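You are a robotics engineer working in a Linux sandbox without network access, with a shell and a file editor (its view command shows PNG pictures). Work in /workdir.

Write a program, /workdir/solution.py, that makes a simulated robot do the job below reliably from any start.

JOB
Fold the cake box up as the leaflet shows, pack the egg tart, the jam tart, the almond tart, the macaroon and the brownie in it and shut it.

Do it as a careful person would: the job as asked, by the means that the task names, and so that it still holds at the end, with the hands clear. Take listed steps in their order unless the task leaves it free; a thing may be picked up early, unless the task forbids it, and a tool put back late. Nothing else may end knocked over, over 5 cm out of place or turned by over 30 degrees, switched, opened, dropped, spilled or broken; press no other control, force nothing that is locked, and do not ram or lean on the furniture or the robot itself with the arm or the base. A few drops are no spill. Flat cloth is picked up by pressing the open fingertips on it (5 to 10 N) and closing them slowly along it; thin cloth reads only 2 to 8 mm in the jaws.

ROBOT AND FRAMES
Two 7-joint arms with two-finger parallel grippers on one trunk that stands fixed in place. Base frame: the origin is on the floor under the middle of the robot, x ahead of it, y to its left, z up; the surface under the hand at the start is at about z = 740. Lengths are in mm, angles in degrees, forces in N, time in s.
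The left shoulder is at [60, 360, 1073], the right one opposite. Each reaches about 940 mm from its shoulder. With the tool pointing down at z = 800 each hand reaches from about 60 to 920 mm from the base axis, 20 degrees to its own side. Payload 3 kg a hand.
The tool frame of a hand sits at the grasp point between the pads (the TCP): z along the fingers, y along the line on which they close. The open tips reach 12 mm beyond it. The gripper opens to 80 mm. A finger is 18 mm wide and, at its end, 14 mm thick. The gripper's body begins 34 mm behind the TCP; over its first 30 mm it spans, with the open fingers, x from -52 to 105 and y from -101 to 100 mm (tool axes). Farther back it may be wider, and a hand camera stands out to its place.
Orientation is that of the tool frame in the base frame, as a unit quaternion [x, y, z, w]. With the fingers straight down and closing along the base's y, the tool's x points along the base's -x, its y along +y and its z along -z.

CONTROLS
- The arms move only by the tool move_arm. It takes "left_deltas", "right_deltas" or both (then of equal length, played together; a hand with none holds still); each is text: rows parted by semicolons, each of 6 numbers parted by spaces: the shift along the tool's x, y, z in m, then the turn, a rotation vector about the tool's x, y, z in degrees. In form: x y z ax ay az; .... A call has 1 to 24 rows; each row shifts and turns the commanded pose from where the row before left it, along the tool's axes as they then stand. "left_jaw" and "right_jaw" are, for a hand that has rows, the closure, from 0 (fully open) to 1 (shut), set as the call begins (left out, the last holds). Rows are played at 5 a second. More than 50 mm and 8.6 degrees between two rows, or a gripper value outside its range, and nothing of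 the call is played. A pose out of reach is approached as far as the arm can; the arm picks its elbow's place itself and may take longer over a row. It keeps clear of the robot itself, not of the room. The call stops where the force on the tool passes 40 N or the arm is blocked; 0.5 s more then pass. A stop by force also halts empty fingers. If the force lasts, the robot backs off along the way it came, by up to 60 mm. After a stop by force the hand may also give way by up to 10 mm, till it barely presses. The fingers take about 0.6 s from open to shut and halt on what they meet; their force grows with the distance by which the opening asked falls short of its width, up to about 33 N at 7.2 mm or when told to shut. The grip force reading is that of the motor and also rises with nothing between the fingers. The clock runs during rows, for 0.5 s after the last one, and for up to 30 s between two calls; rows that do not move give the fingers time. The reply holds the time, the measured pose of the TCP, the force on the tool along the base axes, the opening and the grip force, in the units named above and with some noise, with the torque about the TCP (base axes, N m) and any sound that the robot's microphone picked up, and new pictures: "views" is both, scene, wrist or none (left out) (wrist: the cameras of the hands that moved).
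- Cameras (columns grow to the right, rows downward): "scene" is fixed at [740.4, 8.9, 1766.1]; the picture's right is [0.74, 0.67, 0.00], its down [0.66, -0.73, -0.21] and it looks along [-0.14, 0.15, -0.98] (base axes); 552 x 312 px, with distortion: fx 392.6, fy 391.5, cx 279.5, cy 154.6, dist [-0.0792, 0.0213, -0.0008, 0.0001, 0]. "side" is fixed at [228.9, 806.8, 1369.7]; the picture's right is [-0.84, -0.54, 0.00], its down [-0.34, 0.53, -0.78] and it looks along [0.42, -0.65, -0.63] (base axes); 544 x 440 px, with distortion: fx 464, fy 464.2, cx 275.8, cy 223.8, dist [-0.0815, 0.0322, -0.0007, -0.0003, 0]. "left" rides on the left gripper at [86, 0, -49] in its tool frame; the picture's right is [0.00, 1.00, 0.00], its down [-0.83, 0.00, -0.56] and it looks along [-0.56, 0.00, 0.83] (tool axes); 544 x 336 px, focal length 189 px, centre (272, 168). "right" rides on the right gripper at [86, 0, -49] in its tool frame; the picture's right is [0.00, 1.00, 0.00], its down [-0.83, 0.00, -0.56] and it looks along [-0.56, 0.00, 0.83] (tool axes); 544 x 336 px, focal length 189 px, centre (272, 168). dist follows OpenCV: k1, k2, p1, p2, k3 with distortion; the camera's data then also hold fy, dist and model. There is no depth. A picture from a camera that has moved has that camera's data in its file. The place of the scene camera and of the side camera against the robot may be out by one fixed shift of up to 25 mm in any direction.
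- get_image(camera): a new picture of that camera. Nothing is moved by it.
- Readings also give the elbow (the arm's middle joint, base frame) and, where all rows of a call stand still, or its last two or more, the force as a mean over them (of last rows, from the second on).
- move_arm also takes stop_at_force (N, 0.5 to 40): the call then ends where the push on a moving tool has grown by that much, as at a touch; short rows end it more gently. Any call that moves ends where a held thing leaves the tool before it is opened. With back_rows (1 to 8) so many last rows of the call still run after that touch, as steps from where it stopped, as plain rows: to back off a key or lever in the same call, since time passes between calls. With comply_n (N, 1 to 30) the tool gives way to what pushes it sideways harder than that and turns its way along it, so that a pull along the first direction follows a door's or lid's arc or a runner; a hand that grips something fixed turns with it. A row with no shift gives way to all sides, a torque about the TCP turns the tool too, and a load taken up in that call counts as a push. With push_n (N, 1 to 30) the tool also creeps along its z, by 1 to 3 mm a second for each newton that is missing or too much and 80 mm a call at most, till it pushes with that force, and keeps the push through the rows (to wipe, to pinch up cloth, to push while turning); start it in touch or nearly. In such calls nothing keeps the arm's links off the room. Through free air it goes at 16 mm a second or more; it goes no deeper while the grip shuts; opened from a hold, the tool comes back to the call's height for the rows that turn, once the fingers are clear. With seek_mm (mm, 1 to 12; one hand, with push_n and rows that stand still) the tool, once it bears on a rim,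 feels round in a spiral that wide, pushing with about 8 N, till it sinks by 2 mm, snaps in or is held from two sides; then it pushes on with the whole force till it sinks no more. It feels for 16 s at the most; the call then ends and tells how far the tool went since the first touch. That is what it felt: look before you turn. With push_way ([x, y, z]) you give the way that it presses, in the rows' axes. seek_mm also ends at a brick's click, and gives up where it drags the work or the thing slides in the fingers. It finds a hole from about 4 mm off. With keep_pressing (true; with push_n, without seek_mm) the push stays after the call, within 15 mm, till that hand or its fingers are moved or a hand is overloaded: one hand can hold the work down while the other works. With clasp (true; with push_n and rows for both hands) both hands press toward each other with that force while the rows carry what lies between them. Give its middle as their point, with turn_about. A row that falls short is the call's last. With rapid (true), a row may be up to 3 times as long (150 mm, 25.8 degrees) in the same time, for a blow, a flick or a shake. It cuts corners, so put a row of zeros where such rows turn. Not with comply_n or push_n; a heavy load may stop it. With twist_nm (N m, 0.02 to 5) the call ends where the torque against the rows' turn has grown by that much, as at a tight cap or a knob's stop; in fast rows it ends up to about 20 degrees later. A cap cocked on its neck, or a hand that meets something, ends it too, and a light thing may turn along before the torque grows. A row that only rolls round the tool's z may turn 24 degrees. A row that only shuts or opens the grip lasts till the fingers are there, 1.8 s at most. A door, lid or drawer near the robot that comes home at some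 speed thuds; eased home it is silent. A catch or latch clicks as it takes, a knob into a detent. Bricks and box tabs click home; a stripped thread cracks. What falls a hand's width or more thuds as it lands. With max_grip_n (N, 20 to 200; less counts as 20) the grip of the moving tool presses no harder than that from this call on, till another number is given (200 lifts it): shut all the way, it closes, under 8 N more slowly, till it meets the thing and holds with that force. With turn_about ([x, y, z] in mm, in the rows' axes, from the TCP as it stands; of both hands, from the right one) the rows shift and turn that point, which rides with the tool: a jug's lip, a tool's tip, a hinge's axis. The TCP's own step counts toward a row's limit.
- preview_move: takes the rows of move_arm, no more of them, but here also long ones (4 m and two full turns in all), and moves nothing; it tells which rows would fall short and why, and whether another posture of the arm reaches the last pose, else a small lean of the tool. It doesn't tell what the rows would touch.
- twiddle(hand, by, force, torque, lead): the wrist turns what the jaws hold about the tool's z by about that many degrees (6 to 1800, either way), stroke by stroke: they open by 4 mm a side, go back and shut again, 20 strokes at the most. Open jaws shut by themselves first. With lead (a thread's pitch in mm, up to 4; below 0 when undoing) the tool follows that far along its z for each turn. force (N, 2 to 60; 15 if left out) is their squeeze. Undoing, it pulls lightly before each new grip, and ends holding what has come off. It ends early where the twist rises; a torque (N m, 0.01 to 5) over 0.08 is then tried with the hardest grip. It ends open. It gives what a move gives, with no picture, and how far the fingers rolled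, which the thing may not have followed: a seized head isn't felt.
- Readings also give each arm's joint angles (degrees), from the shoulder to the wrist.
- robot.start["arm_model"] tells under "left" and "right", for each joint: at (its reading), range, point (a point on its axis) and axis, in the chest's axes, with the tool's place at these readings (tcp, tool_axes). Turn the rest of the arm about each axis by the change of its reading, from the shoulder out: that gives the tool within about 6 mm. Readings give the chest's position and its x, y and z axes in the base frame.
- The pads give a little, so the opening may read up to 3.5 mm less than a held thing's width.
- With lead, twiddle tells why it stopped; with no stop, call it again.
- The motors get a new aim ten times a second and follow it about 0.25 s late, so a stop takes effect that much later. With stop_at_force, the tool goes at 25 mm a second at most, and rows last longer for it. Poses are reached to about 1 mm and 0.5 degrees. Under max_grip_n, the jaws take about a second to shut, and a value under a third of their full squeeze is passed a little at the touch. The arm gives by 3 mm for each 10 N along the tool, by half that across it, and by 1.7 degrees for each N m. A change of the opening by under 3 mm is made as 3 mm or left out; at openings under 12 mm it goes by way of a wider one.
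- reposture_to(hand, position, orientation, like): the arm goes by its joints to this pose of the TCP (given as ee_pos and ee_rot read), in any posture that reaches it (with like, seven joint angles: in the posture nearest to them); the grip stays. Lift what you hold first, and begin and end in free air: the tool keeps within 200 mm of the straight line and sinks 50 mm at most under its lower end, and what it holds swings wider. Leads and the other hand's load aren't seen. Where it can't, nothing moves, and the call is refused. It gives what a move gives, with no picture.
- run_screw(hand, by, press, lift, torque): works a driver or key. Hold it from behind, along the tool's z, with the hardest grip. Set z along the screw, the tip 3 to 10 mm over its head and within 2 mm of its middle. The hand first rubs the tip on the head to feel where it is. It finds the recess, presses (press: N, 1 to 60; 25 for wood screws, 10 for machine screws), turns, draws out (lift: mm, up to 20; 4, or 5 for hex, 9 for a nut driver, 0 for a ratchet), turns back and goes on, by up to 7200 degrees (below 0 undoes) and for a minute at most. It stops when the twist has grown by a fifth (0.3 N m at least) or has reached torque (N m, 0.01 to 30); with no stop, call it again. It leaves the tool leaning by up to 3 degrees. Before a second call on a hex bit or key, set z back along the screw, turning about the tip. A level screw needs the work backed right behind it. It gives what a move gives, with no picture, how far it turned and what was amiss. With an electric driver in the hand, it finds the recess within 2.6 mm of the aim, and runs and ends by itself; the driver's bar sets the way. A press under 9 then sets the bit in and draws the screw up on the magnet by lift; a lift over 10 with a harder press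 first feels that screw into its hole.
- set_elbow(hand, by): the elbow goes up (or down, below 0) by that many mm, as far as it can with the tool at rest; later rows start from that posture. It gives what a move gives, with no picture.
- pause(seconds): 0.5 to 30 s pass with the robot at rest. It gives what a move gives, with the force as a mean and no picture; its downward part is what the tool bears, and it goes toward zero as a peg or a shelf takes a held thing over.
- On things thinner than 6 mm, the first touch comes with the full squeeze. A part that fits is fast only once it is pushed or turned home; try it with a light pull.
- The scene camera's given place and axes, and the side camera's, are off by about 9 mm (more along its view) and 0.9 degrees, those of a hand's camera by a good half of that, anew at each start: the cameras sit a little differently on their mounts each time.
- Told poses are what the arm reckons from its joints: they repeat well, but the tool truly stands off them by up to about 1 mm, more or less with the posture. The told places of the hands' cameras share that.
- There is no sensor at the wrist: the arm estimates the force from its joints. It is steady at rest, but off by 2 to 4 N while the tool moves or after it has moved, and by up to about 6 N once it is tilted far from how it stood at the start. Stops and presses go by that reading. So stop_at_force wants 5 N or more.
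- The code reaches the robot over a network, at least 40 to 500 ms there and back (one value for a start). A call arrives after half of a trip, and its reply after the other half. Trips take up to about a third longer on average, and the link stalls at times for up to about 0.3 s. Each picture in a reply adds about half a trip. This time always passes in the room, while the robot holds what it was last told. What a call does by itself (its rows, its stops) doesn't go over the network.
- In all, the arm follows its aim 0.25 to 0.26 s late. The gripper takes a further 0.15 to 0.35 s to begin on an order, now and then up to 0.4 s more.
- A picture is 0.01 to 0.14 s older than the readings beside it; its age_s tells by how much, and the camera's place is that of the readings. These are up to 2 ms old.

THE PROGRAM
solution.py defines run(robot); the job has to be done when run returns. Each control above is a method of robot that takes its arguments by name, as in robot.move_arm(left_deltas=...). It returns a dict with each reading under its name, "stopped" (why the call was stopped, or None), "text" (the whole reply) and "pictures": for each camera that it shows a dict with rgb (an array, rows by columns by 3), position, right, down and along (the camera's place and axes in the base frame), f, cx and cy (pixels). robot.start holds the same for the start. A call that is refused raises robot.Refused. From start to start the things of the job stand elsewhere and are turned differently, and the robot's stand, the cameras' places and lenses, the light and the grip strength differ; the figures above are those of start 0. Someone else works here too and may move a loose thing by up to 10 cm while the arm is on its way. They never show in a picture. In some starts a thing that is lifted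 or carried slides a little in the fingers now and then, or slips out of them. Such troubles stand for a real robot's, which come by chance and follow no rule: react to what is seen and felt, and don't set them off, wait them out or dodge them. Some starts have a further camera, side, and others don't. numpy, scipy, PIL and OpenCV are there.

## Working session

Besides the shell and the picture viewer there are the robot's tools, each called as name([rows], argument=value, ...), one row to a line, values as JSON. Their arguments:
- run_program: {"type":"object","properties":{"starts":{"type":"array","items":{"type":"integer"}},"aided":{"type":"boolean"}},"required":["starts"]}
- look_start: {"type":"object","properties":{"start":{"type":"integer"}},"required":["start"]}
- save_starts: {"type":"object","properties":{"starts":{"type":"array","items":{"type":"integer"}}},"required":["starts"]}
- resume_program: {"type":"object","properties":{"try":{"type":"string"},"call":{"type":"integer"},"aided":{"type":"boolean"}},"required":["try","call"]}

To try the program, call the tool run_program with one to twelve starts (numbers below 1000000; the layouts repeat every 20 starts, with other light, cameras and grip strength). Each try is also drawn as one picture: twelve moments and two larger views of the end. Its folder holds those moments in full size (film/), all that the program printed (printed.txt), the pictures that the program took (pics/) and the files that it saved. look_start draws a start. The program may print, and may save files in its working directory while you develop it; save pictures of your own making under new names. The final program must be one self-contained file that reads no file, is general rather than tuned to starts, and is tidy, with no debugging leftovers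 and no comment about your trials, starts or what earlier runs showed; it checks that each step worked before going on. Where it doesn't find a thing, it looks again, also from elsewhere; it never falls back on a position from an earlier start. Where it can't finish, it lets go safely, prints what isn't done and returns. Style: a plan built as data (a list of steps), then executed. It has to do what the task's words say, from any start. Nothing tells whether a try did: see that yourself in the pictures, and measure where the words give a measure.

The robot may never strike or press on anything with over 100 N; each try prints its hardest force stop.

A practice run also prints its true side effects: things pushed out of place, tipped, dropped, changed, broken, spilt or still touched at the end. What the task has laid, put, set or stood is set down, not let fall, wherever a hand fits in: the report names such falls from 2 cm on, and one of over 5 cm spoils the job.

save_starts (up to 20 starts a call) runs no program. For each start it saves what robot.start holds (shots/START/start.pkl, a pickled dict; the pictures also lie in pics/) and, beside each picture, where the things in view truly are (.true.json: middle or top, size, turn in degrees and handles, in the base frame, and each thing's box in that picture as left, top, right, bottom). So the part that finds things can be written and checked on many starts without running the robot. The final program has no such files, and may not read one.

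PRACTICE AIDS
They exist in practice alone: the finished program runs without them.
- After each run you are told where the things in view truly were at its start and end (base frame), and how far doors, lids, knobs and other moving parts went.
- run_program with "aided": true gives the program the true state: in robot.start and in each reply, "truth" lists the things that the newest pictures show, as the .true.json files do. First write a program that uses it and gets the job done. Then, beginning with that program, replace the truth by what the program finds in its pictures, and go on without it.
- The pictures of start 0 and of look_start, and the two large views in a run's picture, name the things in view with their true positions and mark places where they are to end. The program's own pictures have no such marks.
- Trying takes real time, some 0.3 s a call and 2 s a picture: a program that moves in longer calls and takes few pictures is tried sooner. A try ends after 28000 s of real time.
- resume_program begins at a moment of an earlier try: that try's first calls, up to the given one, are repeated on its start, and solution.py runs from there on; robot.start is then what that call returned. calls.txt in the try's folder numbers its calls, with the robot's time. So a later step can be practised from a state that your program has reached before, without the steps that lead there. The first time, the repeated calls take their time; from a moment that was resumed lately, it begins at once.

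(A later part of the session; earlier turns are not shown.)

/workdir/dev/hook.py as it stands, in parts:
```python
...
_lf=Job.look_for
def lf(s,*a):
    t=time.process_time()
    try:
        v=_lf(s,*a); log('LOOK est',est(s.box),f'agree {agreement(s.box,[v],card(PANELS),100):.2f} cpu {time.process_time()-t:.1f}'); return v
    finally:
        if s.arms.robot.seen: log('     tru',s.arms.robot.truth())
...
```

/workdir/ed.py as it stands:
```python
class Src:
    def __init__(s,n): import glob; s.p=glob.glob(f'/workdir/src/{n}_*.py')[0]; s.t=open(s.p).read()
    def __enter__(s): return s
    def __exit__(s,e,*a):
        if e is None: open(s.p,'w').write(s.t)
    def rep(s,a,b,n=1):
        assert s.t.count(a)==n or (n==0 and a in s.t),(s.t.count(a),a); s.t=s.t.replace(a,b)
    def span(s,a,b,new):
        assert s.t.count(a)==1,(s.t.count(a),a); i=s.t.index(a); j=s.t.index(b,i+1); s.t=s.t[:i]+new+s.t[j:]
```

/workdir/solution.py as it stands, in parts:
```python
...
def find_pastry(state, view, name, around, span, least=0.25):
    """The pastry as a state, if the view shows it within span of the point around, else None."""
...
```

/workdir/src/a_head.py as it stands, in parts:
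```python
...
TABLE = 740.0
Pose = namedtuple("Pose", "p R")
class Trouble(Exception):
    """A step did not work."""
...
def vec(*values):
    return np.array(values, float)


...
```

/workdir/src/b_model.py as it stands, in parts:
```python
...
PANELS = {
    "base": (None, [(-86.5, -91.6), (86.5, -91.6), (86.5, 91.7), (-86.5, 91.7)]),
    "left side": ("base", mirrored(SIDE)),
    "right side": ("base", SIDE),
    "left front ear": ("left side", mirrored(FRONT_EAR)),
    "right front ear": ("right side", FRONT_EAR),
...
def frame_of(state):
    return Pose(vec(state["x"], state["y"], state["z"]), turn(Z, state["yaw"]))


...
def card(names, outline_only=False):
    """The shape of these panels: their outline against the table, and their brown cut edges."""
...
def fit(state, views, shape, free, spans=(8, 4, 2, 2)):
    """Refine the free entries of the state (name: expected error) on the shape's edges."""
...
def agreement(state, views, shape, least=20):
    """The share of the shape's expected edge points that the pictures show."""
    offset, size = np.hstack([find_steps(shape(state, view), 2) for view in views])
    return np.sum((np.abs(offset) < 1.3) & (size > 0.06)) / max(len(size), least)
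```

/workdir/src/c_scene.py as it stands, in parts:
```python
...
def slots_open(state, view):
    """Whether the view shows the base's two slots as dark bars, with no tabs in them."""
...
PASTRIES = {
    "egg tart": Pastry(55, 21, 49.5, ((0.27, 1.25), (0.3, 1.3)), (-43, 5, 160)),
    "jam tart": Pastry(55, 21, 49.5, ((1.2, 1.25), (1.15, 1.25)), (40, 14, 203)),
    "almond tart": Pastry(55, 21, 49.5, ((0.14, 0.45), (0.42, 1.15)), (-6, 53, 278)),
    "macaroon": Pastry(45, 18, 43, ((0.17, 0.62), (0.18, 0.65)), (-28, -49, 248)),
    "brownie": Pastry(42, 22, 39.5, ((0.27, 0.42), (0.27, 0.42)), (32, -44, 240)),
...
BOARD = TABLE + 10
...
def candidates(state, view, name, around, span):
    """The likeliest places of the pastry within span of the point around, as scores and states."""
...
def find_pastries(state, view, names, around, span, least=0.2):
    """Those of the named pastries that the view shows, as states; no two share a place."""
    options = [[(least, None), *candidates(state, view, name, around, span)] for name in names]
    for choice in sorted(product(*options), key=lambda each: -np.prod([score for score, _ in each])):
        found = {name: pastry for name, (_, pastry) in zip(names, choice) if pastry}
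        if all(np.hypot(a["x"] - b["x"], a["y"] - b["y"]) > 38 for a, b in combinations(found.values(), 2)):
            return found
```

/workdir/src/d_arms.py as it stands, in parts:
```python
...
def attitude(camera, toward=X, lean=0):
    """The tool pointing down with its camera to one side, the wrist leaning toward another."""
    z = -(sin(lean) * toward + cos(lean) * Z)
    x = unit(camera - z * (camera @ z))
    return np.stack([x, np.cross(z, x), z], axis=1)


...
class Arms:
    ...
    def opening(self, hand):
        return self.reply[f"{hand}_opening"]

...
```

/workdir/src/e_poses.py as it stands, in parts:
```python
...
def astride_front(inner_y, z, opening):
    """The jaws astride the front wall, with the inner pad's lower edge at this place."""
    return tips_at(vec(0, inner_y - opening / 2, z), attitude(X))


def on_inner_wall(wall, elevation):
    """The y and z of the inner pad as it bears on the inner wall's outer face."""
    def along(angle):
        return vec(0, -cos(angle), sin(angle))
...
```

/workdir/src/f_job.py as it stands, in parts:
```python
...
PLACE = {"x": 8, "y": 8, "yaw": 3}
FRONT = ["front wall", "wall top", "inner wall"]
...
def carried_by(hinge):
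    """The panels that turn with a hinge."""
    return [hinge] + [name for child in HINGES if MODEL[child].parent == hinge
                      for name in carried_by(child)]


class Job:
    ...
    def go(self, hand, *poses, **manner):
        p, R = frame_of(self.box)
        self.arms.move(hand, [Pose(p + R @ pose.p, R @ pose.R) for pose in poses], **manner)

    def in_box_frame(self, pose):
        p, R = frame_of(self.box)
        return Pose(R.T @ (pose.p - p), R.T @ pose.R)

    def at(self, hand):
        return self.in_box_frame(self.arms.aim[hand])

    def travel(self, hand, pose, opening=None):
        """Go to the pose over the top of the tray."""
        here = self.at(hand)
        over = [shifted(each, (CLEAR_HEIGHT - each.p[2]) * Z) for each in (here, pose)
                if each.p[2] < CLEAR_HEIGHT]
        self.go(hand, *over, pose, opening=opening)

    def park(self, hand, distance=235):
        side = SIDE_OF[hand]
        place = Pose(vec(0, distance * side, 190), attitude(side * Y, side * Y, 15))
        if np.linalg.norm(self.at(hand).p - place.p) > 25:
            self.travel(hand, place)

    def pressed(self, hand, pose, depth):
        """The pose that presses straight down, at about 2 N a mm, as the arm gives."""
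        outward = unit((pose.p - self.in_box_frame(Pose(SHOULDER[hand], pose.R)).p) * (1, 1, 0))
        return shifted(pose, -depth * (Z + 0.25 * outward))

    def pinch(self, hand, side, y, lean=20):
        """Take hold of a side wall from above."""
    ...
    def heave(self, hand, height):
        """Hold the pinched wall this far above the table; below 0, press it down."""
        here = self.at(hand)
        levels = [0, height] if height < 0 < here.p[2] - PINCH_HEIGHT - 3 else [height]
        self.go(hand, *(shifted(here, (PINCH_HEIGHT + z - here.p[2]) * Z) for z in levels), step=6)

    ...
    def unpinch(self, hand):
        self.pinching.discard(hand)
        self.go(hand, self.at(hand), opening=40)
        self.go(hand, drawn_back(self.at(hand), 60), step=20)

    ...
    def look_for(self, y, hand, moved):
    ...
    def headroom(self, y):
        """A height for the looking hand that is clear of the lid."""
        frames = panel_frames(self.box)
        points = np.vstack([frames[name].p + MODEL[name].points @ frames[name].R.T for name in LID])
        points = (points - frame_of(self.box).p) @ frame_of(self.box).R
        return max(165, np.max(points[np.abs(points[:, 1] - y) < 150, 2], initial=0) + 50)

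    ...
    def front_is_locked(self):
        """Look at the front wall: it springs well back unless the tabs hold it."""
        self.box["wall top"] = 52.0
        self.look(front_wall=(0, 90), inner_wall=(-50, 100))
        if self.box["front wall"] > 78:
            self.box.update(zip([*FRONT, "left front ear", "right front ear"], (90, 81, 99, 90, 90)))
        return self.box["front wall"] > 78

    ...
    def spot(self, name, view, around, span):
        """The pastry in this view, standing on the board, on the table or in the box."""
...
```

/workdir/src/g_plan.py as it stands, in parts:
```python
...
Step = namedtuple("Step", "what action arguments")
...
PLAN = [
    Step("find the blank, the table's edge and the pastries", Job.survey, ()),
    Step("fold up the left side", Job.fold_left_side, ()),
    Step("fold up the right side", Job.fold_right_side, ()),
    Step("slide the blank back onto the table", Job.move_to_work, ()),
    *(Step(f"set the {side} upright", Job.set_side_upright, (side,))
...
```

```bash
cd /workdir && python - <<'EOF'
from ed import Src
with Src('c') as s:
    s.span('def find_pastries(','            return found','''def find_pastries(state, view, names, around, span, taken=()):
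    """Those of the named pastries that the view shows, as states; no two share a place."""
    options = [[(0.17, None), *candidates(state, view, name, around, span)] for name in names]
    for choice in sorted(product(*options), key=lambda each: -np.prod([score for score, _ in each])):
        found = {name: pastry for name, (_, pastry) in zip(names, choice) if pastry}
        feet = [vec(pastry["x"], pastry["y"], pastry["z"]) for pastry in found.values()]
        if all(np.linalg.norm(a - b) > 46 for a, b in (*combinations(feet, 2), *product(feet, taken))):
''')
with Src('f') as s:
    s.rep('''        self.bent = {}''','''        self.packed = {}
        self.bent = {}''')
    s.span('    def find_pastries(self):','    # ------------------------------------------------------------ creases','''    def find_board(self):
        for x, y, z in ((-130, -260, 270), (-220, -260, 300), (-30, -260, 270), (-130, -380, 300)):
            place = vec(self.box["x"] + x, self.box["y"] + y, TABLE + z)
            self.travel("right", self.in_box_frame(Pose(place, attitude(-X))))
            around = vec(place[0] + 90, place[1], BOARD)
            found = find_pastries(self.box, self.arms.view("right"), PASTRIES, around, 240)
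            if len(found) > len(self.pastries):
                self.pastries = {name: frame_of(pastry).p for name, pastry in found.items()}
            if len(found) == len(PASTRIES):
                break
        if len(self.pastries) < 3:
            raise Trouble("the pastries are not to be seen")
        middle = np.mean(list(self.pastries.values()), axis=0)
        self.pastries = {name: self.pastries.get(name, middle) for name in PASTRIES}
        self.board_side = max(foot[1] for foot in self.pastries.values())

''')
    s.rep('''        self.find_pastries()
        self.board_side = max(foot[1] for foot in self.pastries.values())
''','''        self.find_board()
''')
    s.rep('''    def look_for(self, y, hand, moved):
        loose = {name for hinge in moved for name in carried_by(hinge)}
        steady = card([name for name in PANELS if name not in loose])
''','''    def look_for(self, y, hand, moved, unsure=()):
        loose = {name for hinge in moved for name in carried_by(hinge)}
        known = [name for name in PANELS if name not in unsure]
        steady = card([name for name in known if name not in loose])
''')
    s.rep('''                fit(box, [view], card(PANELS), {**PLACE, **bent}, (5, 3, 2, 2))
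                if agreement(box, [view], card(PANELS), least=100) > 0.7:''','''                fit(box, [view], card(known), {**PLACE, **bent}, (5, 3, 2, 2))
                if agreement(box, [view], card(known), least=100) > 0.7:''')
    s.span('''        """The moved hinges in groups;''','    def headroom(','''        """The moved hinges in groups: the back wall and the lid are searched together."""
        pair = ("back wall", "lid") if {"back wall", "lid"} <= set(moved) else ()
        return [pair] * bool(pair) + [(hinge,) for hinge in moved if hinge not in pair]

''')
    s.span('''        if not self.front_is_locked() and sum(''','''        y, z = on_inner_wall(wall, elevation)''','''        view = self.look_at_front()
        if agreement({**self.box, **dict.fromkeys(FRONT, 0.0)}, [view], card(FRONT, True)) > 0.6:
            self.box.update(dict.fromkeys(FRONT, 0.0))
            raise Trouble("the front wall is not up")

    def look_at_front(self):
        """The front's white panels are hard to tell apart, but the slots show if it is locked."""
        self.box.update(zip(FRONT, SPRUNG))
        view = self.look_for(0, "left", {}, unsure=FRONT + EARS[:2])
        if not slots_open(self.box, view):
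            self.box.update(zip(FRONT + EARS[:2], (*LOCKED, 90, 90)))
        return view

    def lock_front(self):
        """Press the inner wall down and squeeze it against the front wall: the tabs click in."""
        wall, elevation = SPRUNG[0], sum(SPRUNG)
        self.park("right")
        # Held upright, the side wall stops the front wall before it can lever the ears inward.
        self.pinch("left", -1, 62, lean=30)
        self.heave("left", -6)
''')
    s.span('''        self.arms.clicks = 0
''','''    # ------------------------------------------------------------ the back wall''','''        self.go("right", *[astride_front(-83, 12, 8)] * 3, opening=0)
        for _ in range(4):
            # The tabs scrape over the base: rocking the hand eases them along.
            if self.arms.opening("right") > 12.5:
                self.go("right", astride_front(-94, 15, 0), step=2)
                self.go("right", astride_front(-88.3, 10, 0), step=2)
        self.go("right", astride_front(-88.3, 12, 0), opening=30)
        self.go("right", astride_front(-88.3, 70, 0), step=15)
        self.go("right", *[self.at("right")] * 3, opening=0)
        self.go("right", self.pressed("right", astride_front(-88.3, 51.5, 0), 10), step=3)
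        self.park("right")
        self.unpinch("left")
        self.look_at_front()
        if self.box["front wall"] < 78:
            raise Trouble("the tabs are not in their slots")

''')
    s.rep('''LID = ["back wall"''','''SPRUNG, LOCKED = (50.0, 53.0, 15.0), (89.0, 82.0, 98.0)  # how these three stand
EARS = ["left front ear", "right front ear", "right back ear", "left back ear"]
LID = ["back wall"''')
    s.rep('''        pastry = find_pastry(self.box, view, name, around, span)
''','''        pastry = find_pastries(self.box, view, [name], around, span).get(name)
''')
    s.span('''            for other, foot in self.pastries.items():
                seen = find_pastry''','''            if pastry:
                return pastry''','''            found = find_pastries(self.box, view, self.pastries, last, span, self.packed.values())
            self.pastries.update({each: frame_of(pastry).p for each, pastry in found.items()})
            pastry = name in found and self.spot(name, view, self.pastries[name], 9)
''')
    s.rep('''            raise Trouble(f"the {name} does not stand in its place")
''','''            raise Trouble(f"the {name} does not stand in its place")
        self.packed[name] = self.pastries.pop(name)
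''')
    s.rep('''        others = [foot for other, foot in self.pastries.items() if other != name]''','''        others = [foot for other, foot in {**self.pastries, **self.packed}.items() if other != name]''')
with Src('g') as s:
    s.rep('''EARS = ["left front ear", "right front ear", "right back ear", "left back ear"]
''','')
EOF
sed -i 's/def lf(s,\*a):/def lf(s,*a,**k):/; s/v=_lf(s,\*a);/v=_lf(s,*a,**k);/' dev/hook.py; cat mock2.py
```

```text
"""dry run of the final-style program with ideal vision: python3 mock2.py layouts..."""
import sys,glob,numpy as np
import kin
from tools import load,truth
exec(''.join(open(f).read() for f in sorted(glob.glob('/workdir/src/[a-g]_*.py'))))
EDGE=dict(zip(range(20),[391,441,341,391,441,391,391,494,391,494,494,494,341,341,391,391,441,391,494,391]))
class M:
    class Refused(Exception): pass
    def __init__(s,st):
        s.q={h:np.array(st[h+'_joint angles'],float) for h in('left','right')}; s.T={h:kin.frames(h,s.q[h])[-1] for h in s.q}; s.op={'left':80,'right':80}
        s.n=0; s.t=0; s.start=s.rep(); s.bad={}; s.step=''
    def rep(s):
        d=dict(stopped=None,text='',clock=0)
        for h in s.q: d.update({h+'_ee_pos':s.T[h][:3,3].copy(),h+'_ee_rot':Rotation.from_matrix(s.T[h][:3,:3]).as_quat(),h+'_contact_force':np.zeros(3),h+'_opening':s.op[h],h+'_grasp_force':30})
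        return d
    def move_arm(s,**k):
        s.n+=1; h='left' if 'left_deltas' in k else 'right'; r=np.array([[float(v) for v in r.split()] for r in k[h+'_deltas'].split(';')]); s.t+=len(r)*.2+.85
        if h+'_jaw' in k: s.op[h]=80*(1-k[h+'_jaw'])
        worst=(999,); err=0; lim=(99,0); fl=(99,''); o='left' if h=='right' else 'right'; Co=None
        for i in range(len(r)):
            assert np.linalg.norm(r[i,:3])<=.05 and np.linalg.norm(r[i,3:])<=8.6,r[i]
            D=np.eye(4); D[:3,3]=r[i,:3]*1000; D[:3,:3]=Rotation.from_rotvec(r[i,3:],degrees=True).as_matrix(); s.T[h]=s.T[h]@D
            s.q[h],e,a=kin.ik(h,s.q[h],s.T[h][:3,3],s.T[h][:3,:3]); 
            if max(e,a)>1.5:
                best=min((kin.reach(h,s.T[h][:3,3],s.T[h][:3,:3],np.array(kin.AM[h]['at'])+np.array([-.5*d,0,d,0,0,0,t]),8) for d in(0,-40,40) for t in(0,60)),key=lambda r:max(r[1:]))
                if max(best[1:])<max(e,a): s.bad.setdefault((s.step,h[0],'reposture',''),''); s.q[h],e,a=best
            err=max(err,e,a); m=np.minimum(s.q[h]-kin.LO,kin.HI-s.q[h]); lim=min(lim,(round(m.min()),m.argmin()+1))
            if i%5==4 or i==len(r)-1 and len(r)>2:
                C=kin.cloud(h,s.q[h],s.op[h]); fl=min(fl,kin.floor(C))
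                if np.linalg.norm(s.T[h][:3,3]-s.T[o][:3,3])<450: Co=Co or kin.cloud(o,s.q[o],s.op[o]); worst=min(worst,kin.clearance(C,Co))
        f=sys._getframe(1); lines=[]
        while f: 
            if f.f_code.co_filename=='<string>' and f.f_code.co_name not in('move','go','travel'): lines.append(f'{f.f_code.co_name}:{f.f_lineno}')
            f=f.f_back
        for bad,txt in((worst[0]<25,f'clear{worst}'),(err>1.5,f'err{err:.0f}'),(lim[0]<3,f'lim{lim[0]}j{lim[1]}'),(fl[0]<6,f'floor{fl}')):
            if bad: s.bad.setdefault((s.step,h[0],lines[0],txt[:3]),txt)
        return s.rep()
def dry(n):
    st=load(n); T=truth(n); m=M(st); job=Job(m); b=T['cake box']; G=globals()
    feet={k:vec(*T[k]['centre'][:2],BOARD) for k in PASTRIES}
    Arms.view=lambda s,h:type('V',(),dict(tool=s.measured(h)))
    Job.find_blank=lambda s:s.box.update(x=b['centre'][0],y=b['centre'][1],yaw=b['yaw'])
    G['fit']=G['search_place']=lambda *a,**k:None; G['agreement']=lambda *a,**k:1; G['find_table_edge']=lambda *a:EDGE[n]
    G['find_pastry']=lambda st,v,name,*a:{**st,**dict(zip('xyz',job.pastries.get(name,feet[name]))),'yaw':T[name]['yaw']}
    Job.spot=lambda s,name,*a:find_pastry(s.box,0,name); Job.held=lambda s,name:vec(0,0,-22)
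    def sv(box,views,shape,ranges,*a):
        for h in ranges:
            if h in BENDS: box[h]=76 if 'side' in h and 'upright' not in m.full else BENDS[h].wanted
            elif h=='front wall': box[h]=90 if 'lock' in m.full else 52
            elif h=='inner wall': box[h]=98 if box['wall top']>80 else 20
    G['search_values']=sv
    for s in PLAN:
        m.step=s.what[:22]; m.full=s.what; t=m.t; s.action(job,*s.arguments)
        if len(sys.argv)==2: print(s.what,round(m.t-t))
    print('layout',n,'edge',EDGE[n],'pmax',job.board_side,m.n,'calls',round(m.t),'s')
    agg={}
    for k,v in m.bad.items():
        if k[3] not in('flo','lim'): agg.setdefault(k[0],[]).append(f'{k[1]} {k[2]} {v}'.replace("'","").replace(', ',','))
    for k,v in agg.items(): print('   ',k,'|','; '.join(v[:4]))
for a in sys.argv[1:]: dry(int(a))
```

```bash
cd /workdir && python - <<'EOF'
t=open('mock2.py').read()
t=t.replace("G['agreement']=lambda *a,**k:1;","G['agreement']=lambda *a,**k:0 if 'up the front' in getattr(m,'full','') and a[0]['front wall']==0 else 1; G['slots_open']=lambda *a:'lock' not in m.full;")
t=t.replace("    Job.spot=","    G['find_pastries']=lambda st,v,names,*a:{k:find_pastry(st,v,k) for k in names}\n    Job.spot=")
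open('mock2.py','w').write(t)
EOF
timeout 550 python mock2.py 3 10 12 11 2>&1 | tail -25
cat > dev/w5.py <<'EOF'
_lock=Job.lock_front
def _l(s):
    s.packed={}; s.box.update(zip(FRONT,SPRUNG)); s.box.update(x=594.5,y=111); _lock(s)
PLAN[11]=Step('lock',_l,())
EOF
./build from=053_start10:11 exp=w5
```

```text
layout 3 edge 391 pmax -88.0 405 calls 814 s
    fold up the right side | l reposture 
    fold the left lid wing | l hook_lid_flap:1177 clear(12,cam,l5); l reposture 
layout 10 edge 494 pmax -188.0 405 calls 818 s
    fold the left lid wing | l hook_lid_flap:1177 clear(15,cam,l5); l reposture 
layout 12 edge 341 pmax -14.0 407 calls 820 s
    fold up the right side | l reposture 
    fold up the front wall | r raise_front:1076 clear(15,l5,l6)
    fold the left lid wing | l hook_lid_flap:1177 clear(12,cam,l5); l reposture ; l hook_lid_flap:1180 clear(24,l5,l5)
layout 11 edge 494 pmax 12.0 406 calls 816 s
resume 053_start10 call 243
```

resume_program(try="053_start10", call=243, aided=true)

```text
start 10: the program ran to its end; ended at 881 s after 185 calls; force stops 0; side effects: none; picture: runs/055_start10/film.png
truly, at the start (base frame, mm): cake box middle [660.0, 58.0, 741.0], turned 0.0 degrees; egg tart middle [615.0, -188.0, 761.0], turned -90.0 degrees; cake box inside top [660.0, 60.0, 743.0], turned 0.0 degrees; jam tart middle [615.0, -272.0, 761.0], turned -86.0 degrees; almond tart middle [700.0, -188.0, 761.0], turned -82.0 degrees; macaroon middle [700.0, -272.0, 762.0], turned -78.0 degrees; brownie middle [785.0, -230.0, 761.0], turned -74.0 degrees; brown pastry board middle [700.0, -230.0, 745.0], turned -90.0 degrees; cake box back wall middle [661.0, 174.0, 741.0], turned to -0.0 degrees (shut 90.0, open 0.0); cake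 box left back ear middle [551.0, 175.0, 741.0], turned to 0.0 degrees (shut 90.0, open 0.0); cake box lid middle [662.0, 285.0, 741.0], turned to 0.0 degrees (shut 90.0, open 0.0); cake box right back ear middle [772.0, 173.0, 741.0], turned to 0.0 degrees (shut 90.0, open 0.0); cake box left lid wing middle [561.0, 289.0, 741.0], turned to 0.0 degrees (shut 90.0, open 0.0); red napkin middle [668.0, -627.0, 768.0], its own corners [[647.0, -597.0, 741.0], [666.0, -751.0, 741.0], [764.0, -563.0, 767.0], [682.0, -478.0, 749.0]], 21% lying open; cake box left side middle [550.0, 59.0, 741.0], turned to 0.0 degrees (shut 90.0, open 0.0); cake box right lid wing middle [763.0, 287.0, 741.0], turned to 0.0 degrees (shut 90.0, open 0.0)
truly, at the end (base frame, mm): cake box middle [597.0, 113.0, 741.0], turned 1.0 degrees; egg tart middle [615.0, -188.0, 761.0], turned -90.0 degrees; cake box inside top [597.0, 114.0, 743.0], turned 1.0 degrees; jam tart middle [615.0, -272.0, 761.0], turned -86.0 degrees; almond tart middle [700.0, -188.0, 761.0], turned -82.0 degrees; macaroon middle [700.0, -272.0, 762.0], turned -78.0 degrees; brownie middle [785.0, -230.0, 761.0], turned -74.0 degrees; cake box wall top middle [600.0, -9.0, 782.0], turned to 49.3 degrees (shut 90.0, open 0.0); cake box left lid wing middle [511.0, 341.0, 760.0], turned to 90.8 degrees (shut 90.0, open 0.0); cake box inner wall middle [599.0, 13.0, 795.0], turned to 55.1 degrees (shut 90.0, open 0.0); cake box lid middle [593.0, 339.0, 742.0], turned to -0.7 degrees (shut 90.0, open 0.0); cake box front wall middle [599.0, 6.0, 760.0], turned to 49.8 degrees (shut 90.0, open 0.0); cake box lid flap middle [591.0, 445.0, 742.0], turned to 1.2 degrees (shut 90.0, open 0.0); cake box right lid wing middle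 [694.0, 344.0, 742.0], turned to 0.0 degrees (shut 90.0, open 0.0); cake box right front ear middle [660.0, 22.0, 769.0], turned to 82.4 degrees (shut 90.0, open 0.0); cake box left front ear middle [538.0, 20.0, 769.0], turned to 82.5 degrees (shut 90.0, open 0.0)
truly, parts that move: cake box back wall turns from 90 (shut) to 0 (open) degrees: -0 at the start, -1.9 to 83 on the way, 0.5 at the end; cake box left back ear turns from 90 (shut) to 0 (open) degrees: 0 at the start, -12.9 to 172 on the way, 90.5 at the end; cake box lid turns from 90 (shut) to 0 (open) degrees: 0 at the start, -5.2 to 13.8 on the way, -0.7 at the end; cake box right back ear turns from 90 (shut) to 0 (open) degrees: 0 at the start, -10.8 to 169.2 on the way, 88.5 at the end; cake box left lid wing turns from 90 (shut) to 0 (open) degrees: 0 at the start, 0 to 159.1 on the way, 90.8 at the end; cake box left side turns from 90 (shut) to 0 (open) degrees: 0 at the start, 0 to 144.1 on the way, 83 at the end; cake box right lid wing turns from 90 (shut) to 0 (open) degrees: 0 at the start, -1.1 to 0.1 on the way, 0 at the end; cake box inner wall turns from 90 (shut) to 0 (open) degrees: 0 at the start, -14.2 to 108.6 on the way, 55.1 at the end
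Could not fold the right lid wing: the right lid wing springs back to -1 degrees
FAILED at step 14 call 428
```

```bash
cd /workdir; ./lg 054_start10 11 170 | cut -c1-150 | grep -v drive_over
```

```text
awk: fatal: cannot open file `/workdir/runs/054_start10/log.txt' for reading: No such file or directory
```

```bash
cd /workdir; ls runs | tail -3; ./lg 055_start10 11 170 | cut -c1-150 | awk '/drive_over/{n++; if(n%6)next} {print}'
```

```text
053_start12
053_start3
055_start10
STEP 11 call 243 t0 lock
 244 t530 l pinch:732<lock_front:1105 n16 p[-86.2 83.8 79. ] F[2.1 -0.7 0.2] o54/0 
 245 t532 l pinch:733<lock_front:1105<_l:1473 n4 p[-86.1 61.4 40.3] F[2.3 -1.1 -0.6] o54/0 
 246 t534 l pinch:735<lock_front:1105<_l:1473 n4 p[-86. 61.5 40.5] F[2. -0.9 -0.3] o3/44 
 247 t535 l heave:741<lock_front:1106<_l:1473 n1 p[-85.7 61.5 40.5] F[-1.7 -0.9 15.1] o3/44 
 248 t539 r lock_front:1108<_l:1473 n13 p[0.3 -152.7 133. ] F[-0.3 0.6 0.1] o55/0 
 249 t540 r lock_front:1109<_l:1473 n3 p[-0. -153.4 98.8] F[0.5 1.2 1.9] o55/0 
 250 t545 r lock_front:1110<_l:1473 n20 p[-0.6 -76.8 61.8] F[0.2 -0.4 3.9] o54/0 
 251 t547 r lock_front:1114<_l:1473 n5 p[-0.6 -70.1 50.4] F[0.7 1.1 2.3] o45/0 
 252 t548 r lock_front:1114<_l:1473 n3 p[-0.5 -72. 43. ] F[0.1 3.4 4.5] o42/0 
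 253 t550 r lock_front:1114<_l:1473 n3 p[-0.6 -74.8 38.1] F[1.3 3.8 6.5] o36/0 
 254 t551 r lock_front:1114<_l:1473 n2 p[-0.2 -77.2 33.2] F[0.6 3.7 5.1] o31/1 
 255 t553 r lock_front:1114<_l:1473 n2 p[-0.6 -80.9 29. ] F[0.7 3.9 2.6] o25/1 
 256 t554 r lock_front:1114<_l:1473 n2 p[-0.7 -82.1 28.7] F[0. 5.1 7.7] o21/23 
 257 t556 r lock_front:1115<_l:1473 n3 p[-0.9 -85.1 29.4] F[0.3 5.7 6.9] o14/28 
 258 t558 r lock_front:1119<_l:1473 n4 p[-2.3 -90.5 29.8] F[0.3 9.8 -0.5] o9/44 
 259 t560 r lock_front:1120<_l:1473 n4 p[-1. -89.6 29.6] F[-2.7 -2.7 10.8] o9/44 
 260 t561 r lock_front:1121<_l:1473 n1 p[-0.4 -88.5 26.2] F[1.4 1.4 0.3] o30/0 
 261 t563 r lock_front:1122<_l:1473 n4 p[-0.5 -88.4 84.5] F[0.1 0.7 -2.7] o30/0 
 262 t565 r lock_front:1123<_l:1473 n3 p[-0.6 -88.6 84.6] F[-0.2 1.2 -3.2] o0/33 
 263 t567 r lock_front:1124<_l:1473 n10 p[-1.7 -89. 65. ] F[-2.3 -4. 18.7] o0/32 
 264 t571 r park:721<lock_front:1125 n16 p[0.8 -235.2 192.4] F[0.4 0.3 -0.5] o0/32 
 265 t573 l unpinch:752<lock_front:1126<_l:1473 n1 p[-84.9 60.8 40.2] F[1.6 -0.8 -0.9] o40/0 
 266 t575 l unpinch:753<lock_front:1126<_l:1473 n3 p[-86.7 92.5 86. ] F[1.2 -0.1 -0.4] o40/0 
 267 t578 l picture:776<look_for:790 n15 p[-44.7 -0.4 164.8] F[-0.2 0.4 -0.6] o40/0 
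 268 t578 pic left picture:777<look_for:790<look_at_front:1095
LOOK est [597.1, 110.5] 0.8 FW=50 IW=15 LB=91 LF=81 LS=90 RB=89 RF=82 RS=90 WT=53 agree 0.66 cpu 0.2
 tru [597.0, 110.0, 742.0] 0.0 FW=90 IW=107 LB=91 LF=90 LS=90 RB=88 RF=90 RS=88 WT=70
STEP 12 call 268 t578 fold up the back wall
 269 t583 l park:721<hold_tray:1135 n13 p[0.5 235.1 189.7] F[0.6 -1.9 -0.6] o40/0 
 270 t585 r pinch:732<hold_tray:1136 n9 p[-87.5 -47.2 81.4] F[1.3 0.2 0.1] o54/0 
 271 t587 r pinch:733<hold_tray:1136<get_under_lid:1141 n4 p[-87.3 -25.3 42.9] F[1.6 -1. 0.9] o54/0 
 272 t589 r pinch:735<hold_tray:1136<get_under_lid:1141 n4 p[-87.3 -25.4 42.9] F[1.6 -0.9 1. ] o3/44 
 273 t590 r heave:741<hold_tray:1137<get_under_lid:1141 n1 p[-87. -25.3 42.9] F[-0.8 -2.3 12.2] o3/44 
 274 t596 l get_under_lid:1143<raise_back:1151 n24 p[-43.9 375.1 123. ] F[1.3 -1.4 -1.1] o0/34 
 275 t597 l get_under_lid:1143<raise_back:1151 n5 p[-49.3 392.9 51.4] F[1.5 -0.6 -0.6] o0/34 
 276 t600 r heave:741<get_under_lid:1144<raise_back:1151 n9 p[-86.9 -25.3 86.5] F[-0.6 1.6 -1.7] o3/44 
 277 t602 l get_under_lid:1145<raise_back:1151 n7 p[-49.3 352. 15.9] F[1.4 4.6 -1.1] o0/34 
 278 t605 r heave:741<get_under_lid:1146<raise_back:1151 n9 p[-86.8 -25.1 42.8] F[0.3 0.6 12.5] o3/44 
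 279 t610 l raise_back:1152 n24 p[-49.1 210.6 202.5] F[1.3 -0.5 -0.5] o0/34 
 280 t616 l raise_back:1152 n24 p[-49.7 115.9 71.5] F[2.1 1.9 -0.7] o0/34 
 281 t622 l raise_back:1152 n24 p[-49.4 193.8 194.4] F[2. -1.6 -1.7] o0/34 
 282 t626 l raise_back:1152 n15 p[-49.6 346. 149.3] F[1.9 -0.2 -0.2] o0/34 
 283 t627 l raise_back:1157 n4 p[-49.2 346.2 259.1] F[2.4 -1.9 -1.1] o0/34 
 284 t631 l picture:776<look_for:790 n16 p[-43.8 210.6 259.4] F[-0.7 0.1 -1.2] o0/34 
 285 t631 pic left picture:777<look_for:790<look:783
LOOK est [598.2, 111.5] 1.1 BW=30 FW=89 IW=98 LB=92 LF=90 LS=92 RB=89 RF=90 RS=87 WT=82 agree 0.72 cpu 0.8
 tru [598.0, 111.0, 741.0] 1.0 BW=30 FW=52 IW=61 LB=91 LF=87 LS=90 FL=1 RF=84 WT=54
STEP 13 call 285 t631 fold the left lid wing
 286 t639 l hook_lid_flap:1177<bend:1190 n14 p[-92.2 191.6 156.5] F[0.1 -1.2 0. ] o80/0 
 287 t642 l hook_lid_flap:1180<bend:1190<fold_lid_flap:1195 n13 p[-92. 234.9 33.5] F[-0.5 -0.8 1.2] o80/0 
 288 t643 l hook_lid_flap:1181<bend:1190<fold_lid_flap:1195 n3 p[-76.8 235.2 33.8] F[-0.9 -1.1 0. ] o80/0 
 289 t645 l lift_hooked:902<hook_lid_flap:1184<bend:1190 n4 p[-73.6 238.3 23.5] F[0. -5.1 -0.8] o80/0 
 290 t648 l lift_hooked:904<hook_lid_flap:1184<bend:1190 n9 p[-73.8 239. 12.6] F[-1.7 -2. 20.2] o80/0 
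 296 t656 l drive_over:892<lift_hooked:905<hook_lid_flap:1184 n1 p[-63.8 239.3 23.9] F[-1.6 -2.8 15.8] o69/0 
 302 t665 l drive_over:892<lift_hooked:905<hook_lid_flap:1184 n1 p[-49.5 239.5 27.1] F[-4.3 -0.8 18.5] o47/0 
 308 t674 l drive_over:892<lift_hooked:905<hook_lid_flap:1184 n1 p[-41.9 239.5 21.8] F[-3.3 -0.8 18.6] o27/0 
 314 t682 l drive_over:897<lift_hooked:905<hook_lid_flap:1184 n1 p[-53.2 239.8 28.7] F[-2.4 -1.1 9.7] o54/0 
 317 t690 l picture:776<look_for:790 n15 p[-45.1 210.3 163.9] F[0.5 -1.4 -0.4] o66/0 
 318 t690 pic left picture:777<look_for:790<bend:1194
LOOK est [598.3, 111.7] 0.9 FW=96 IW=98 LB=93 LF=90 LW=91 LS=92 RB=88 RF=94 RS=87 WT=82 agree 0.80 cpu 0.4
 tru [598.0, 111.0, 741.0] 1.0 FW=52 IW=61 LB=91 LF=87 LW=91 LS=90 RF=84 WT=54
STEP 14 call 318 t690 fold the right lid wing
 319 t694 l hook_lid_flap:1177<bend:1190 n15 p[91.6 223.8 114.4] F[1.5 0.1 -1. ] o80/0 
 320 t697 r heave:741<hook_lid_flap:1179<bend:1190 n9 p[-88.3 -26.3 86.5] F[0.5 3. -1.7] o3/44 
 321 t700 l hook_lid_flap:1180<bend:1190<fold_lid_flap:1195 n13 p[91.5 235.1 33.7] F[2.1 -0. -0.2] o80/0 
 322 t702 l hook_lid_flap:1181<bend:1190<fold_lid_flap:1195 n3 p[76.5 234.7 34.2] F[0.6 1.2 -1.5] o80/0 
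 323 t704 r heave:741<hook_lid_flap:1183<bend:1190 n9 p[-88.2 -25.9 41.9] F[-0.7 1.5 11.6] o3/44 
 324 t706 l lift_hooked:902<hook_lid_flap:1184<bend:1190 n4 p[73.5 239.4 24.4] F[0.8 -0.5 -1.4] o80/0 
 325 t709 l lift_hooked:904<hook_lid_flap:1184<bend:1190 n10 p[71.2 239.7 15.1] F[-3.5 0.7 17.3] o80/0 
 329 t714 l drive_over:892<lift_hooked:905<hook_lid_flap:1184 n1 p[64.9 239.8 21.6] F[4.4 0. 12.2] o73/0 
 335 t723 l drive_over:892<lift_hooked:905<hook_lid_flap:1184 n1 p[52.4 239.6 28.3] F[6.5 -1.4 15.3] o55/0 
 341 t731 l drive_over:892<lift_hooked:905<hook_lid_flap:1184 n1 p[42.4 239.8 25. ] F[6.8 -1.4 17.3] o35/0 
 347 t739 l drive_over:897<lift_hooked:905<hook_lid_flap:1184 n2 p[40.4 240.1 24.8] F[0.8 -2.7 6.6] o32/0 
 352 t749 l picture:776<look_for:790 n15 p[-45.3 209.1 165.1] F[-0.2 -0.8 -0.8] o66/0 
 353 t749 pic left picture:777<look_for:790<bend:1194
LOOK est [597.4, 111.3] 1.4 BW=1 FW=96 IW=98 LB=92 LF=90 LW=91 LS=92 RB=89 RF=92 RW=-1 RS=82 WT=82 agree 0.76 cpu 0.5
 tru [597.0, 112.0, 741.0] 1.0 FW=50 IW=55 LB=90 LF=87 LW=91 LS=90 RF=82 WT=50
 354 t754 l hook_lid_flap:1177<bend:1190 n15 p[91.1 225.2 114.3] F[-0.8 0.3 -1.7] o80/0 
 355 t757 r heave:741<hook_lid_flap:1179<bend:1190 n9 p[-87.1 -25.5 86.1] F[0. 1.8 1.3] o3/44 
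 356 t760 l hook_lid_flap:1180<bend:1190<fold_lid_flap:1195 n13 p[91.6 235.8 34.3] F[0.1 0.3 -1.5] o80/0 
 357 t762 l hook_lid_flap:1181<bend:1190<fold_lid_flap:1195 n3 p[76.5 235.7 34.8] F[2.2 -0.5 -1.3] o80/0 
 358 t764 r heave:741<hook_lid_flap:1183<bend:1190 n9 p[-87.7 -24.9 41.7] F[-2.6 -1.3 12.4] o3/43 
 359 t766 l lift_hooked:902<hook_lid_flap:1184<bend:1190 n4 p[72.4 240. 24.3] F[0.7 -0. -0.4] o80/0 
 360 t769 l lift_hooked:904<hook_lid_flap:1184<bend:1190 n10 p[70.6 240.9 15.2] F[-1.9 0.9 17.1] o79/0 
 362 t771 l drive_over:892<lift_hooked:905<hook_lid_flap:1184 n1 p[67.8 240.7 18.3] F[2.4 0.6 12.8] o76/0 
 368 t779 l drive_over:892<lift_hooked:905<hook_lid_flap:1184 n1 p[56.2 240.8 26.7] F[3.6 -2.8 14.7] o61/0 
 374 t788 l drive_over:892<lift_hooked:905<hook_lid_flap:1184 n1 p[43.6 240.9 26.8] F[7.8 0.3 14.1] o40/0 
 380 t796 l drive_over:892<lift_hooked:905<hook_lid_flap:1184 n1 p[41.1 241. 20. ] F[5.5 -2.5 14.1] o26/0 
 386 t805 l drive_over:898<lift_hooked:905<hook_lid_flap:1184 n6 p[58.2 240.1 103.4] F[0.4 -0.5 -0.4] o66/0 
 387 t809 l picture:776<look_for:790 n15 p[-45.3 209.7 165.2] F[0.9 1.3 -1. ] o66/0 
 388 t809 pic left picture:777<look_for:790<bend:1194
LOOK est [597.3, 111.9] 1.4 FW=97 IW=98 LB=92 LF=90 LW=91 LS=92 RB=88 RF=92 RW=-1 RS=82 WT=82 agree 0.76 cpu 0.4
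 tru [597.0, 112.0, 741.0] 1.0 FW=50 IW=55 LB=90 LF=87 LW=91 LS=90 RF=82 WT=49
 389 t814 l hook_lid_flap:1177<bend:1190 n15 p[91.9 225.7 115.5] F[-0. -0.3 -0.8] o80/0 
 390 t816 r heave:741<hook_lid_flap:1179<bend:1190 n9 p[-87.8 -25.9 86.3] F[-1.8 1.4 0.1] o3/44 
 391 t820 l hook_lid_flap:1180<bend:1190<fold_lid_flap:1195 n13 p[92.3 237. 34.8] F[1.6 0.4 -0.5] o80/0 
 392 t821 l hook_lid_flap:1181<bend:1190<fold_lid_flap:1195 n3 p[77.5 236.5 35.2] F[2.4 0.7 0. ] o80/0 
 393 t824 r heave:741<hook_lid_flap:1183<bend:1190 n9 p[-87.1 -24.7 41.4] F[-1.8 0.1 11.9] o3/44 
 394 t826 l lift_hooked:902<hook_lid_flap:1184<bend:1190 n4 p[72.8 241.3 24.6] F[0.6 0.8 0. ] o80/0 
 395 t828 l lift_hooked:904<hook_lid_flap:1184<bend:1190 n10 p[71.2 241.7 15.1] F[-1.4 0. 14.7] o80/0 
 401 t836 l drive_over:892<lift_hooked:905<hook_lid_flap:1184 n1 p[62. 241.7 25.8] F[4.3 -1.2 12.1] o69/0 
 407 t846 l drive_over:892<lift_hooked:905<hook_lid_flap:1184 n1 p[47.4 241.6 28.1] F[5.4 -3.1 13.1] o47/0 
 413 t854 l drive_over:892<lift_hooked:905<hook_lid_flap:1184 n1 p[40.1 241.4 22.1] F[3.3 -1.3 12.5] o26/0 
 419 t862 l drive_over:897<lift_hooked:905<hook_lid_flap:1184 n1 p[51.9 241.1 29.1] F[2.7 -1.9 6.8] o54/0 
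 422 t869 l picture:776<look_for:790 n15 p[-44.6 210.5 165.4] F[1. -0.7 -0.9] o67/0 
 423 t869 pic left picture:777<look_for:790<bend:1194
LOOK est [597.8, 112.8] 1.5 FW=97 IW=98 LB=92 LF=90 LW=92 LS=92 RB=88 RF=92 RW=-1 RS=84 WT=82 agree 0.75 cpu 0.4
 tru [597.0, 113.0, 741.0] 1.0 FW=50 IW=55 LB=90 LF=87 LW=91 LS=90 RF=82 WT=49
 424 t871 r heave:741<release:766<let_go:761 n1 p[-87.5 -25.1 41.2] F[-1.8 1.2 13. ] o3/44 
 425 t873 r unpinch:752<release:767<let_go:761 n1 p[-87.5 -25. 41.3] F[-0.2 1.9 2. ] o40/0 
 426 t874 r unpinch:753<release:767<let_go:761 n3 p[-88.6 -55.8 88.5] F[-1.1 1.3 -0.9] o40/0 
 427 t877 r park:721<let_go:761 n8 p[0.1 -235.8 185.7] F[0.9 2.9 0.1] o40/0 
 428 t880 l park:721<let_go:761 n14 p[-0.1 234.9 190.1] F[-0.7 -1.1 -0.6] o67/0 
```

```bash
cd /workdir && grep -l click runs/*/log.txt runs/*/printed.txt 2>/dev/null; for f in $(grep -l click runs/*/log.txt runs/*/printed.txt 2>/dev/null); do echo $f; grep -B7 -A2 click $f | sed 's/ q\[[^]]*\]//' | cut -c1-170; done | head -70; grep -n -A22 'def tuck' dev/lib.py | cut -c1-200
```

```text
runs/048_start3/log.txt
runs/053_start3/log.txt
runs/032_start10/printed.txt
runs/048_start3/log.txt
  274 t572 l travel:679<get_under_lid:1091<raise_back:1099 n24 p[-44.5 374.4 122.6] F[ 1.4 -0.4  0.7] o0/21 
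  275 t575 l travel:679<get_under_lid:1091<raise_back:1099 n5 p[-50.7 392.   50.9] F[1.6 0.3 0.5] o0/21 
  276 t577 r heave:705<get_under_lid:1092<raise_back:1099 n9 p[-86.6 -25.2  86.6] F[-1.  -0.2 -0.6] o3/27 
  277 t580 l get_under_lid:1093<raise_back:1099 n7 p[-50.6 349.2  16.3] F[1.2 0.1 1.5] o0/22 
  278 t582 r heave:705<get_under_lid:1094<raise_back:1099 n9 p[-86.7 -24.9  41.9] F[-1.3 -0.7 12.5] o3/27 
  279 t588 l raise_back:1100 n24 p[-50.1 210.6 202.5] F[ 2.2 -0.4 -0.7] o0/21 
  280 t594 l raise_back:1100 n24 p[-50.6 114.6  71.9] F[3.4 1.7 2.3] o0/21 
  281 t599 l raise_back:1100 n24 p[-50.3 192.5 195. ] F[ 0.9 -1.7  0.5] o0/21  heard: click, click
  282 t603 l raise_back:1100 n15 p[-50.8 345.2 149.5] F[ 2.1 -1.4  0.4] o0/21 
  283 t605 l raise_back:1105 n4 p[-50.2 345.3 259.9] F[ 2.8 -0.6  0. ] o0/21 
runs/053_start3/log.txt
  228 t514 r lock_front:1093 n1 p[  0.1 -90.5  30.2] F[-5.3 -5.2 18.1] o9/26 
  229 t515 r lock_front:1093 n1 p[  0.1 -90.5  30.1] F[-5.2 -5.  18. ] o9/27 
  230 t516 r lock_front:1093 n1 p[  0.1 -90.4  30.1] F[-5.2 -4.9 17.7] o9/27 
  231 t517 r lock_front:1093 n1 p[  0.1 -90.4  30.1] F[-5.1 -4.9 17.8] o9/27 
  232 t519 r lock_front:1094 n1 p[ -0.6 -89.7  26.2] F[-1.   0.5 -1.1] o30/0 
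  233 t521 r lock_front:1095 n4 p[  0.2 -89.2  83.1] F[-0.   0.6 -0.7] o30/0 
  234 t523 r lock_front:1097 n3 p[  0.5 -89.   83.6] F[-0.5  0.4 -1.3] o0/19 
  235 t526 r lock_front:1098 n10 p[ -1.2 -88.7  63.3] F[-2.8  0.3 13.9] o0/19  heard: click, click
  236 t530 r travel:688<park:694<lock_front:1099 n16 p[   0.2 -235.2  191. ] F[-1.9  1.7 -0.6] o0/19 
  237 t535 l travel:688<picture:749<look_for:762 n17 p[-44.8   0.2 165.2] F[1.2 0.2 2.1] o0/21 
runs/032_start10/printed.txt
d22 w44g0 | [606.0, 108.0, 741.0] 0.0 0 IW=27 WT=86 FW=91 RF=94 LF=94 |  e[0.2 0.2 0.1][-0.3  0.3 -0.3] r[  0.2 -71.1  49. ] F[-0.3  0.8  1.1]
d35 w40g0 | [606.0, 108.0, 741.0] 0.0 0 IW=28 WT=96 FW=90 RF=93 LF=92 |  e[-0.2  0.9 -0. ][-0.1  0.3 -0.3] r[ -0.2 -72.3  41.1] F[-0.5  0.9  3.1]
d47 w35g0 | [606.0, 108.0, 741.0] 0.0 0 IW=36 WT=98 FW=91 RF=92 LF=92 |  e[0.1 0.7 1.3][ 0.1  0.2 -0.2] r[  0.1 -74.9  36.2] F[1.  2.3 4.2]
d58 w29g2 | [606.0, 108.0, 741.0] 0.0 0 IW=48 FW=90 WT=98 RF=90 LF=91 |  e[0.3 0.6 2. ][ 0.   0.3 -0.1] r[  0.3 -77.8  32.3] F[0.5 0.4 7.1]
d68 w22g7 | [606.0, 109.0, 741.0] 0.0 0 IW=58 FW=90 WT=98 LF=90 RF=90 |  e[0.7 0.7 3.6][ 0.1  0.2 -0.1] r[  0.7 -80.6  30.6] F[ 1.2  1.4 10.4]
d78 w21g21 | [606.0, 109.0, 741.0] 0.0 0 IW=73 FW=89 WT=89 LF=90 RF=90 |  e[-0.6  2.3  2. ][1.  0.2 0.1] r[ -0.6 -82.2  26.8] F[-1.4  4.2  6.3]
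d88 w17g27 | [606.0, 109.0, 742.0] 0.0 0 IW=107 FW=90 LID=1 WT=74 LF=90 RF=90 BW=-1 |  e[-0.6  3.6  3.3][1.3 0.1 0.1] r[ -0.6 -84.1  27.1] F[-1.6  6.6  7.5]
NOTE heard: click, click [-39.8, 42.8, 36.8, 124.3, -31.2, 24.6, -71.3] [6.8, 52.8, 31.5, 95.5, -37.5, 43.1, -123.6]
squeezed w9g38 | [606.0, 109.0, 742.0] 0.0 0 FW=90 IW=99 WT=82 LF=90 RF=90 |  e[-0.2 -0.1 -0.4][-0.1  0.3  0.1] r[ -0.2 -87.8  23.4] F[ 2.7  1.6 -1.4]
open w36g0 | [606.0, 109.0, 742.0] 0.0 0 FW=90 IW=98 WT=81 RF=90 LF=90 |  e[ 0.4  0.2 -0.7][-0.1  0.3  0.1] r[  0.4 -87.5  23.1] F[ 2.   1.7 -1.2]
158:def tuck(b,x=0):
159-    h='right'; R=axes(-Z,X); G=lambda yin,z,w:tipat((np.array([x,yin-w/2,z]),R))
160-    def iw(fw,ph,r=38):
161-        f,a=np.radians(fw),np.radians(ph); m=(f+a)/2+0.3
162-        T=np.array([-91.6-48*np.cos(f)-6.8*np.cos(m),1.5+48*np.sin(f)+6.8*np.sin(m)]); e=np.array([-np.cos(a),np.sin(a)]); n=np.array([np.sin(a),np.cos(a)])
163-        q=T+r*e-1.5*n; return q[0]-14*np.clip((180-ph)/40,0,1),q[1]
164-    w=54; y,z=iw(52,120)
165-    one(b,h,G(y-8,z+60,w),w); one(b,h,G(y-8,z+6,w),step=15)
166-    b.path(h,[G(*iw(f,p),w) for f,p in((52,122),(60,131),(68,141),(76,151),(83,161),(87,170),(88,180),(88,190))],step=4); b.stt('level',('side','right'))
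167-    for dl in(22,35,47,58,68,78,88):
168-        a=np.radians(dl); y=-84.8+38*np.cos(a)+1.5*np.sin(a); z=49.5-38*np.sin(a)+1.5*np.cos(a); w=y+93.5
169-        r=one(b,h,G(y,z,w),w,step=3); b.stt(f'd{dl}')
170-        if r['stopped']: return
171-    one(b,h,G(y,z,w),0); b.path(h,[b.loc(h)]*3); b.stt('squeezed')
172-    one(b,h,b.loc(h),36); b.stt('open'); one(b,h,up(b.loc(h),90),step=15); b.stt('up',('side','right'))
173-BH=np.array([0,91.7,1.5])
174-def onlid(be,ep,s,t,x,gap=0):
175-    """closed fingers leaning t toward +y, touching the lid's outer face s from its hinge"""
176-    be,a=np.radians(be),np.radians(ep); e=np.array([0,np.cos(a),np.sin(a)]); n=np.array([0,np.sin(a),-np.cos(a)]); P=lean((0,0,0),90,t)
177-    return tipat((BH+(x,48*np.cos(be),48*np.sin(be))+s*e+(1.5+gap+9*abs(n@P[1][:,0]))*n,P[1]))
178-def seg(f,a,b,n): return [f(*(np.array(a)+(np.array(b)-a)*k/n)) for k in range(1,n+1)]
179-def sweep(b,keys,x,cams=('side',)):
180-    f=lambda be,ep,s,t:onlid(be,ep,s,t,x)
```

```bash
cd /workdir
python - <<'EOF'
from ed import Src
with Src('f') as s:
    s.span('''        self.go("right", astride_front(-88.3, 12, 0), opening=30)''','''        self.park("right")
        self.unpinch("left")
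        self.look_at_front()''','''        for depth in (6, 9, 12):
            # The palm presses on the wall's top while the jaws move the tabs over their slots.
            home = self.pressed("right", astride_front(-88.3, 7, 0), depth)
            self.go("right", self.at("right"), self.at("right"), opening=16)
            self.go("right", home, step=3)
            self.go("right", home, home, home, home, opening=0)
            if self.arms.clicks >= 2:
                break
        self.go("right", home, home, opening=30)
        self.go("right", astride_front(-88.3, 12, 0), astride_front(-88.3, 70, 0), step=15)
''')
    s.rep('''        if self.box["front wall"] < 78:
            raise Trouble("the tabs''','''        if self.box["front wall"] < 78 or self.arms.clicks < 2:
            raise Trouble("the tabs''')
EOF
./build from=053_start10:11 exp=w5
```

```text
resume 053_start10 call 243
```

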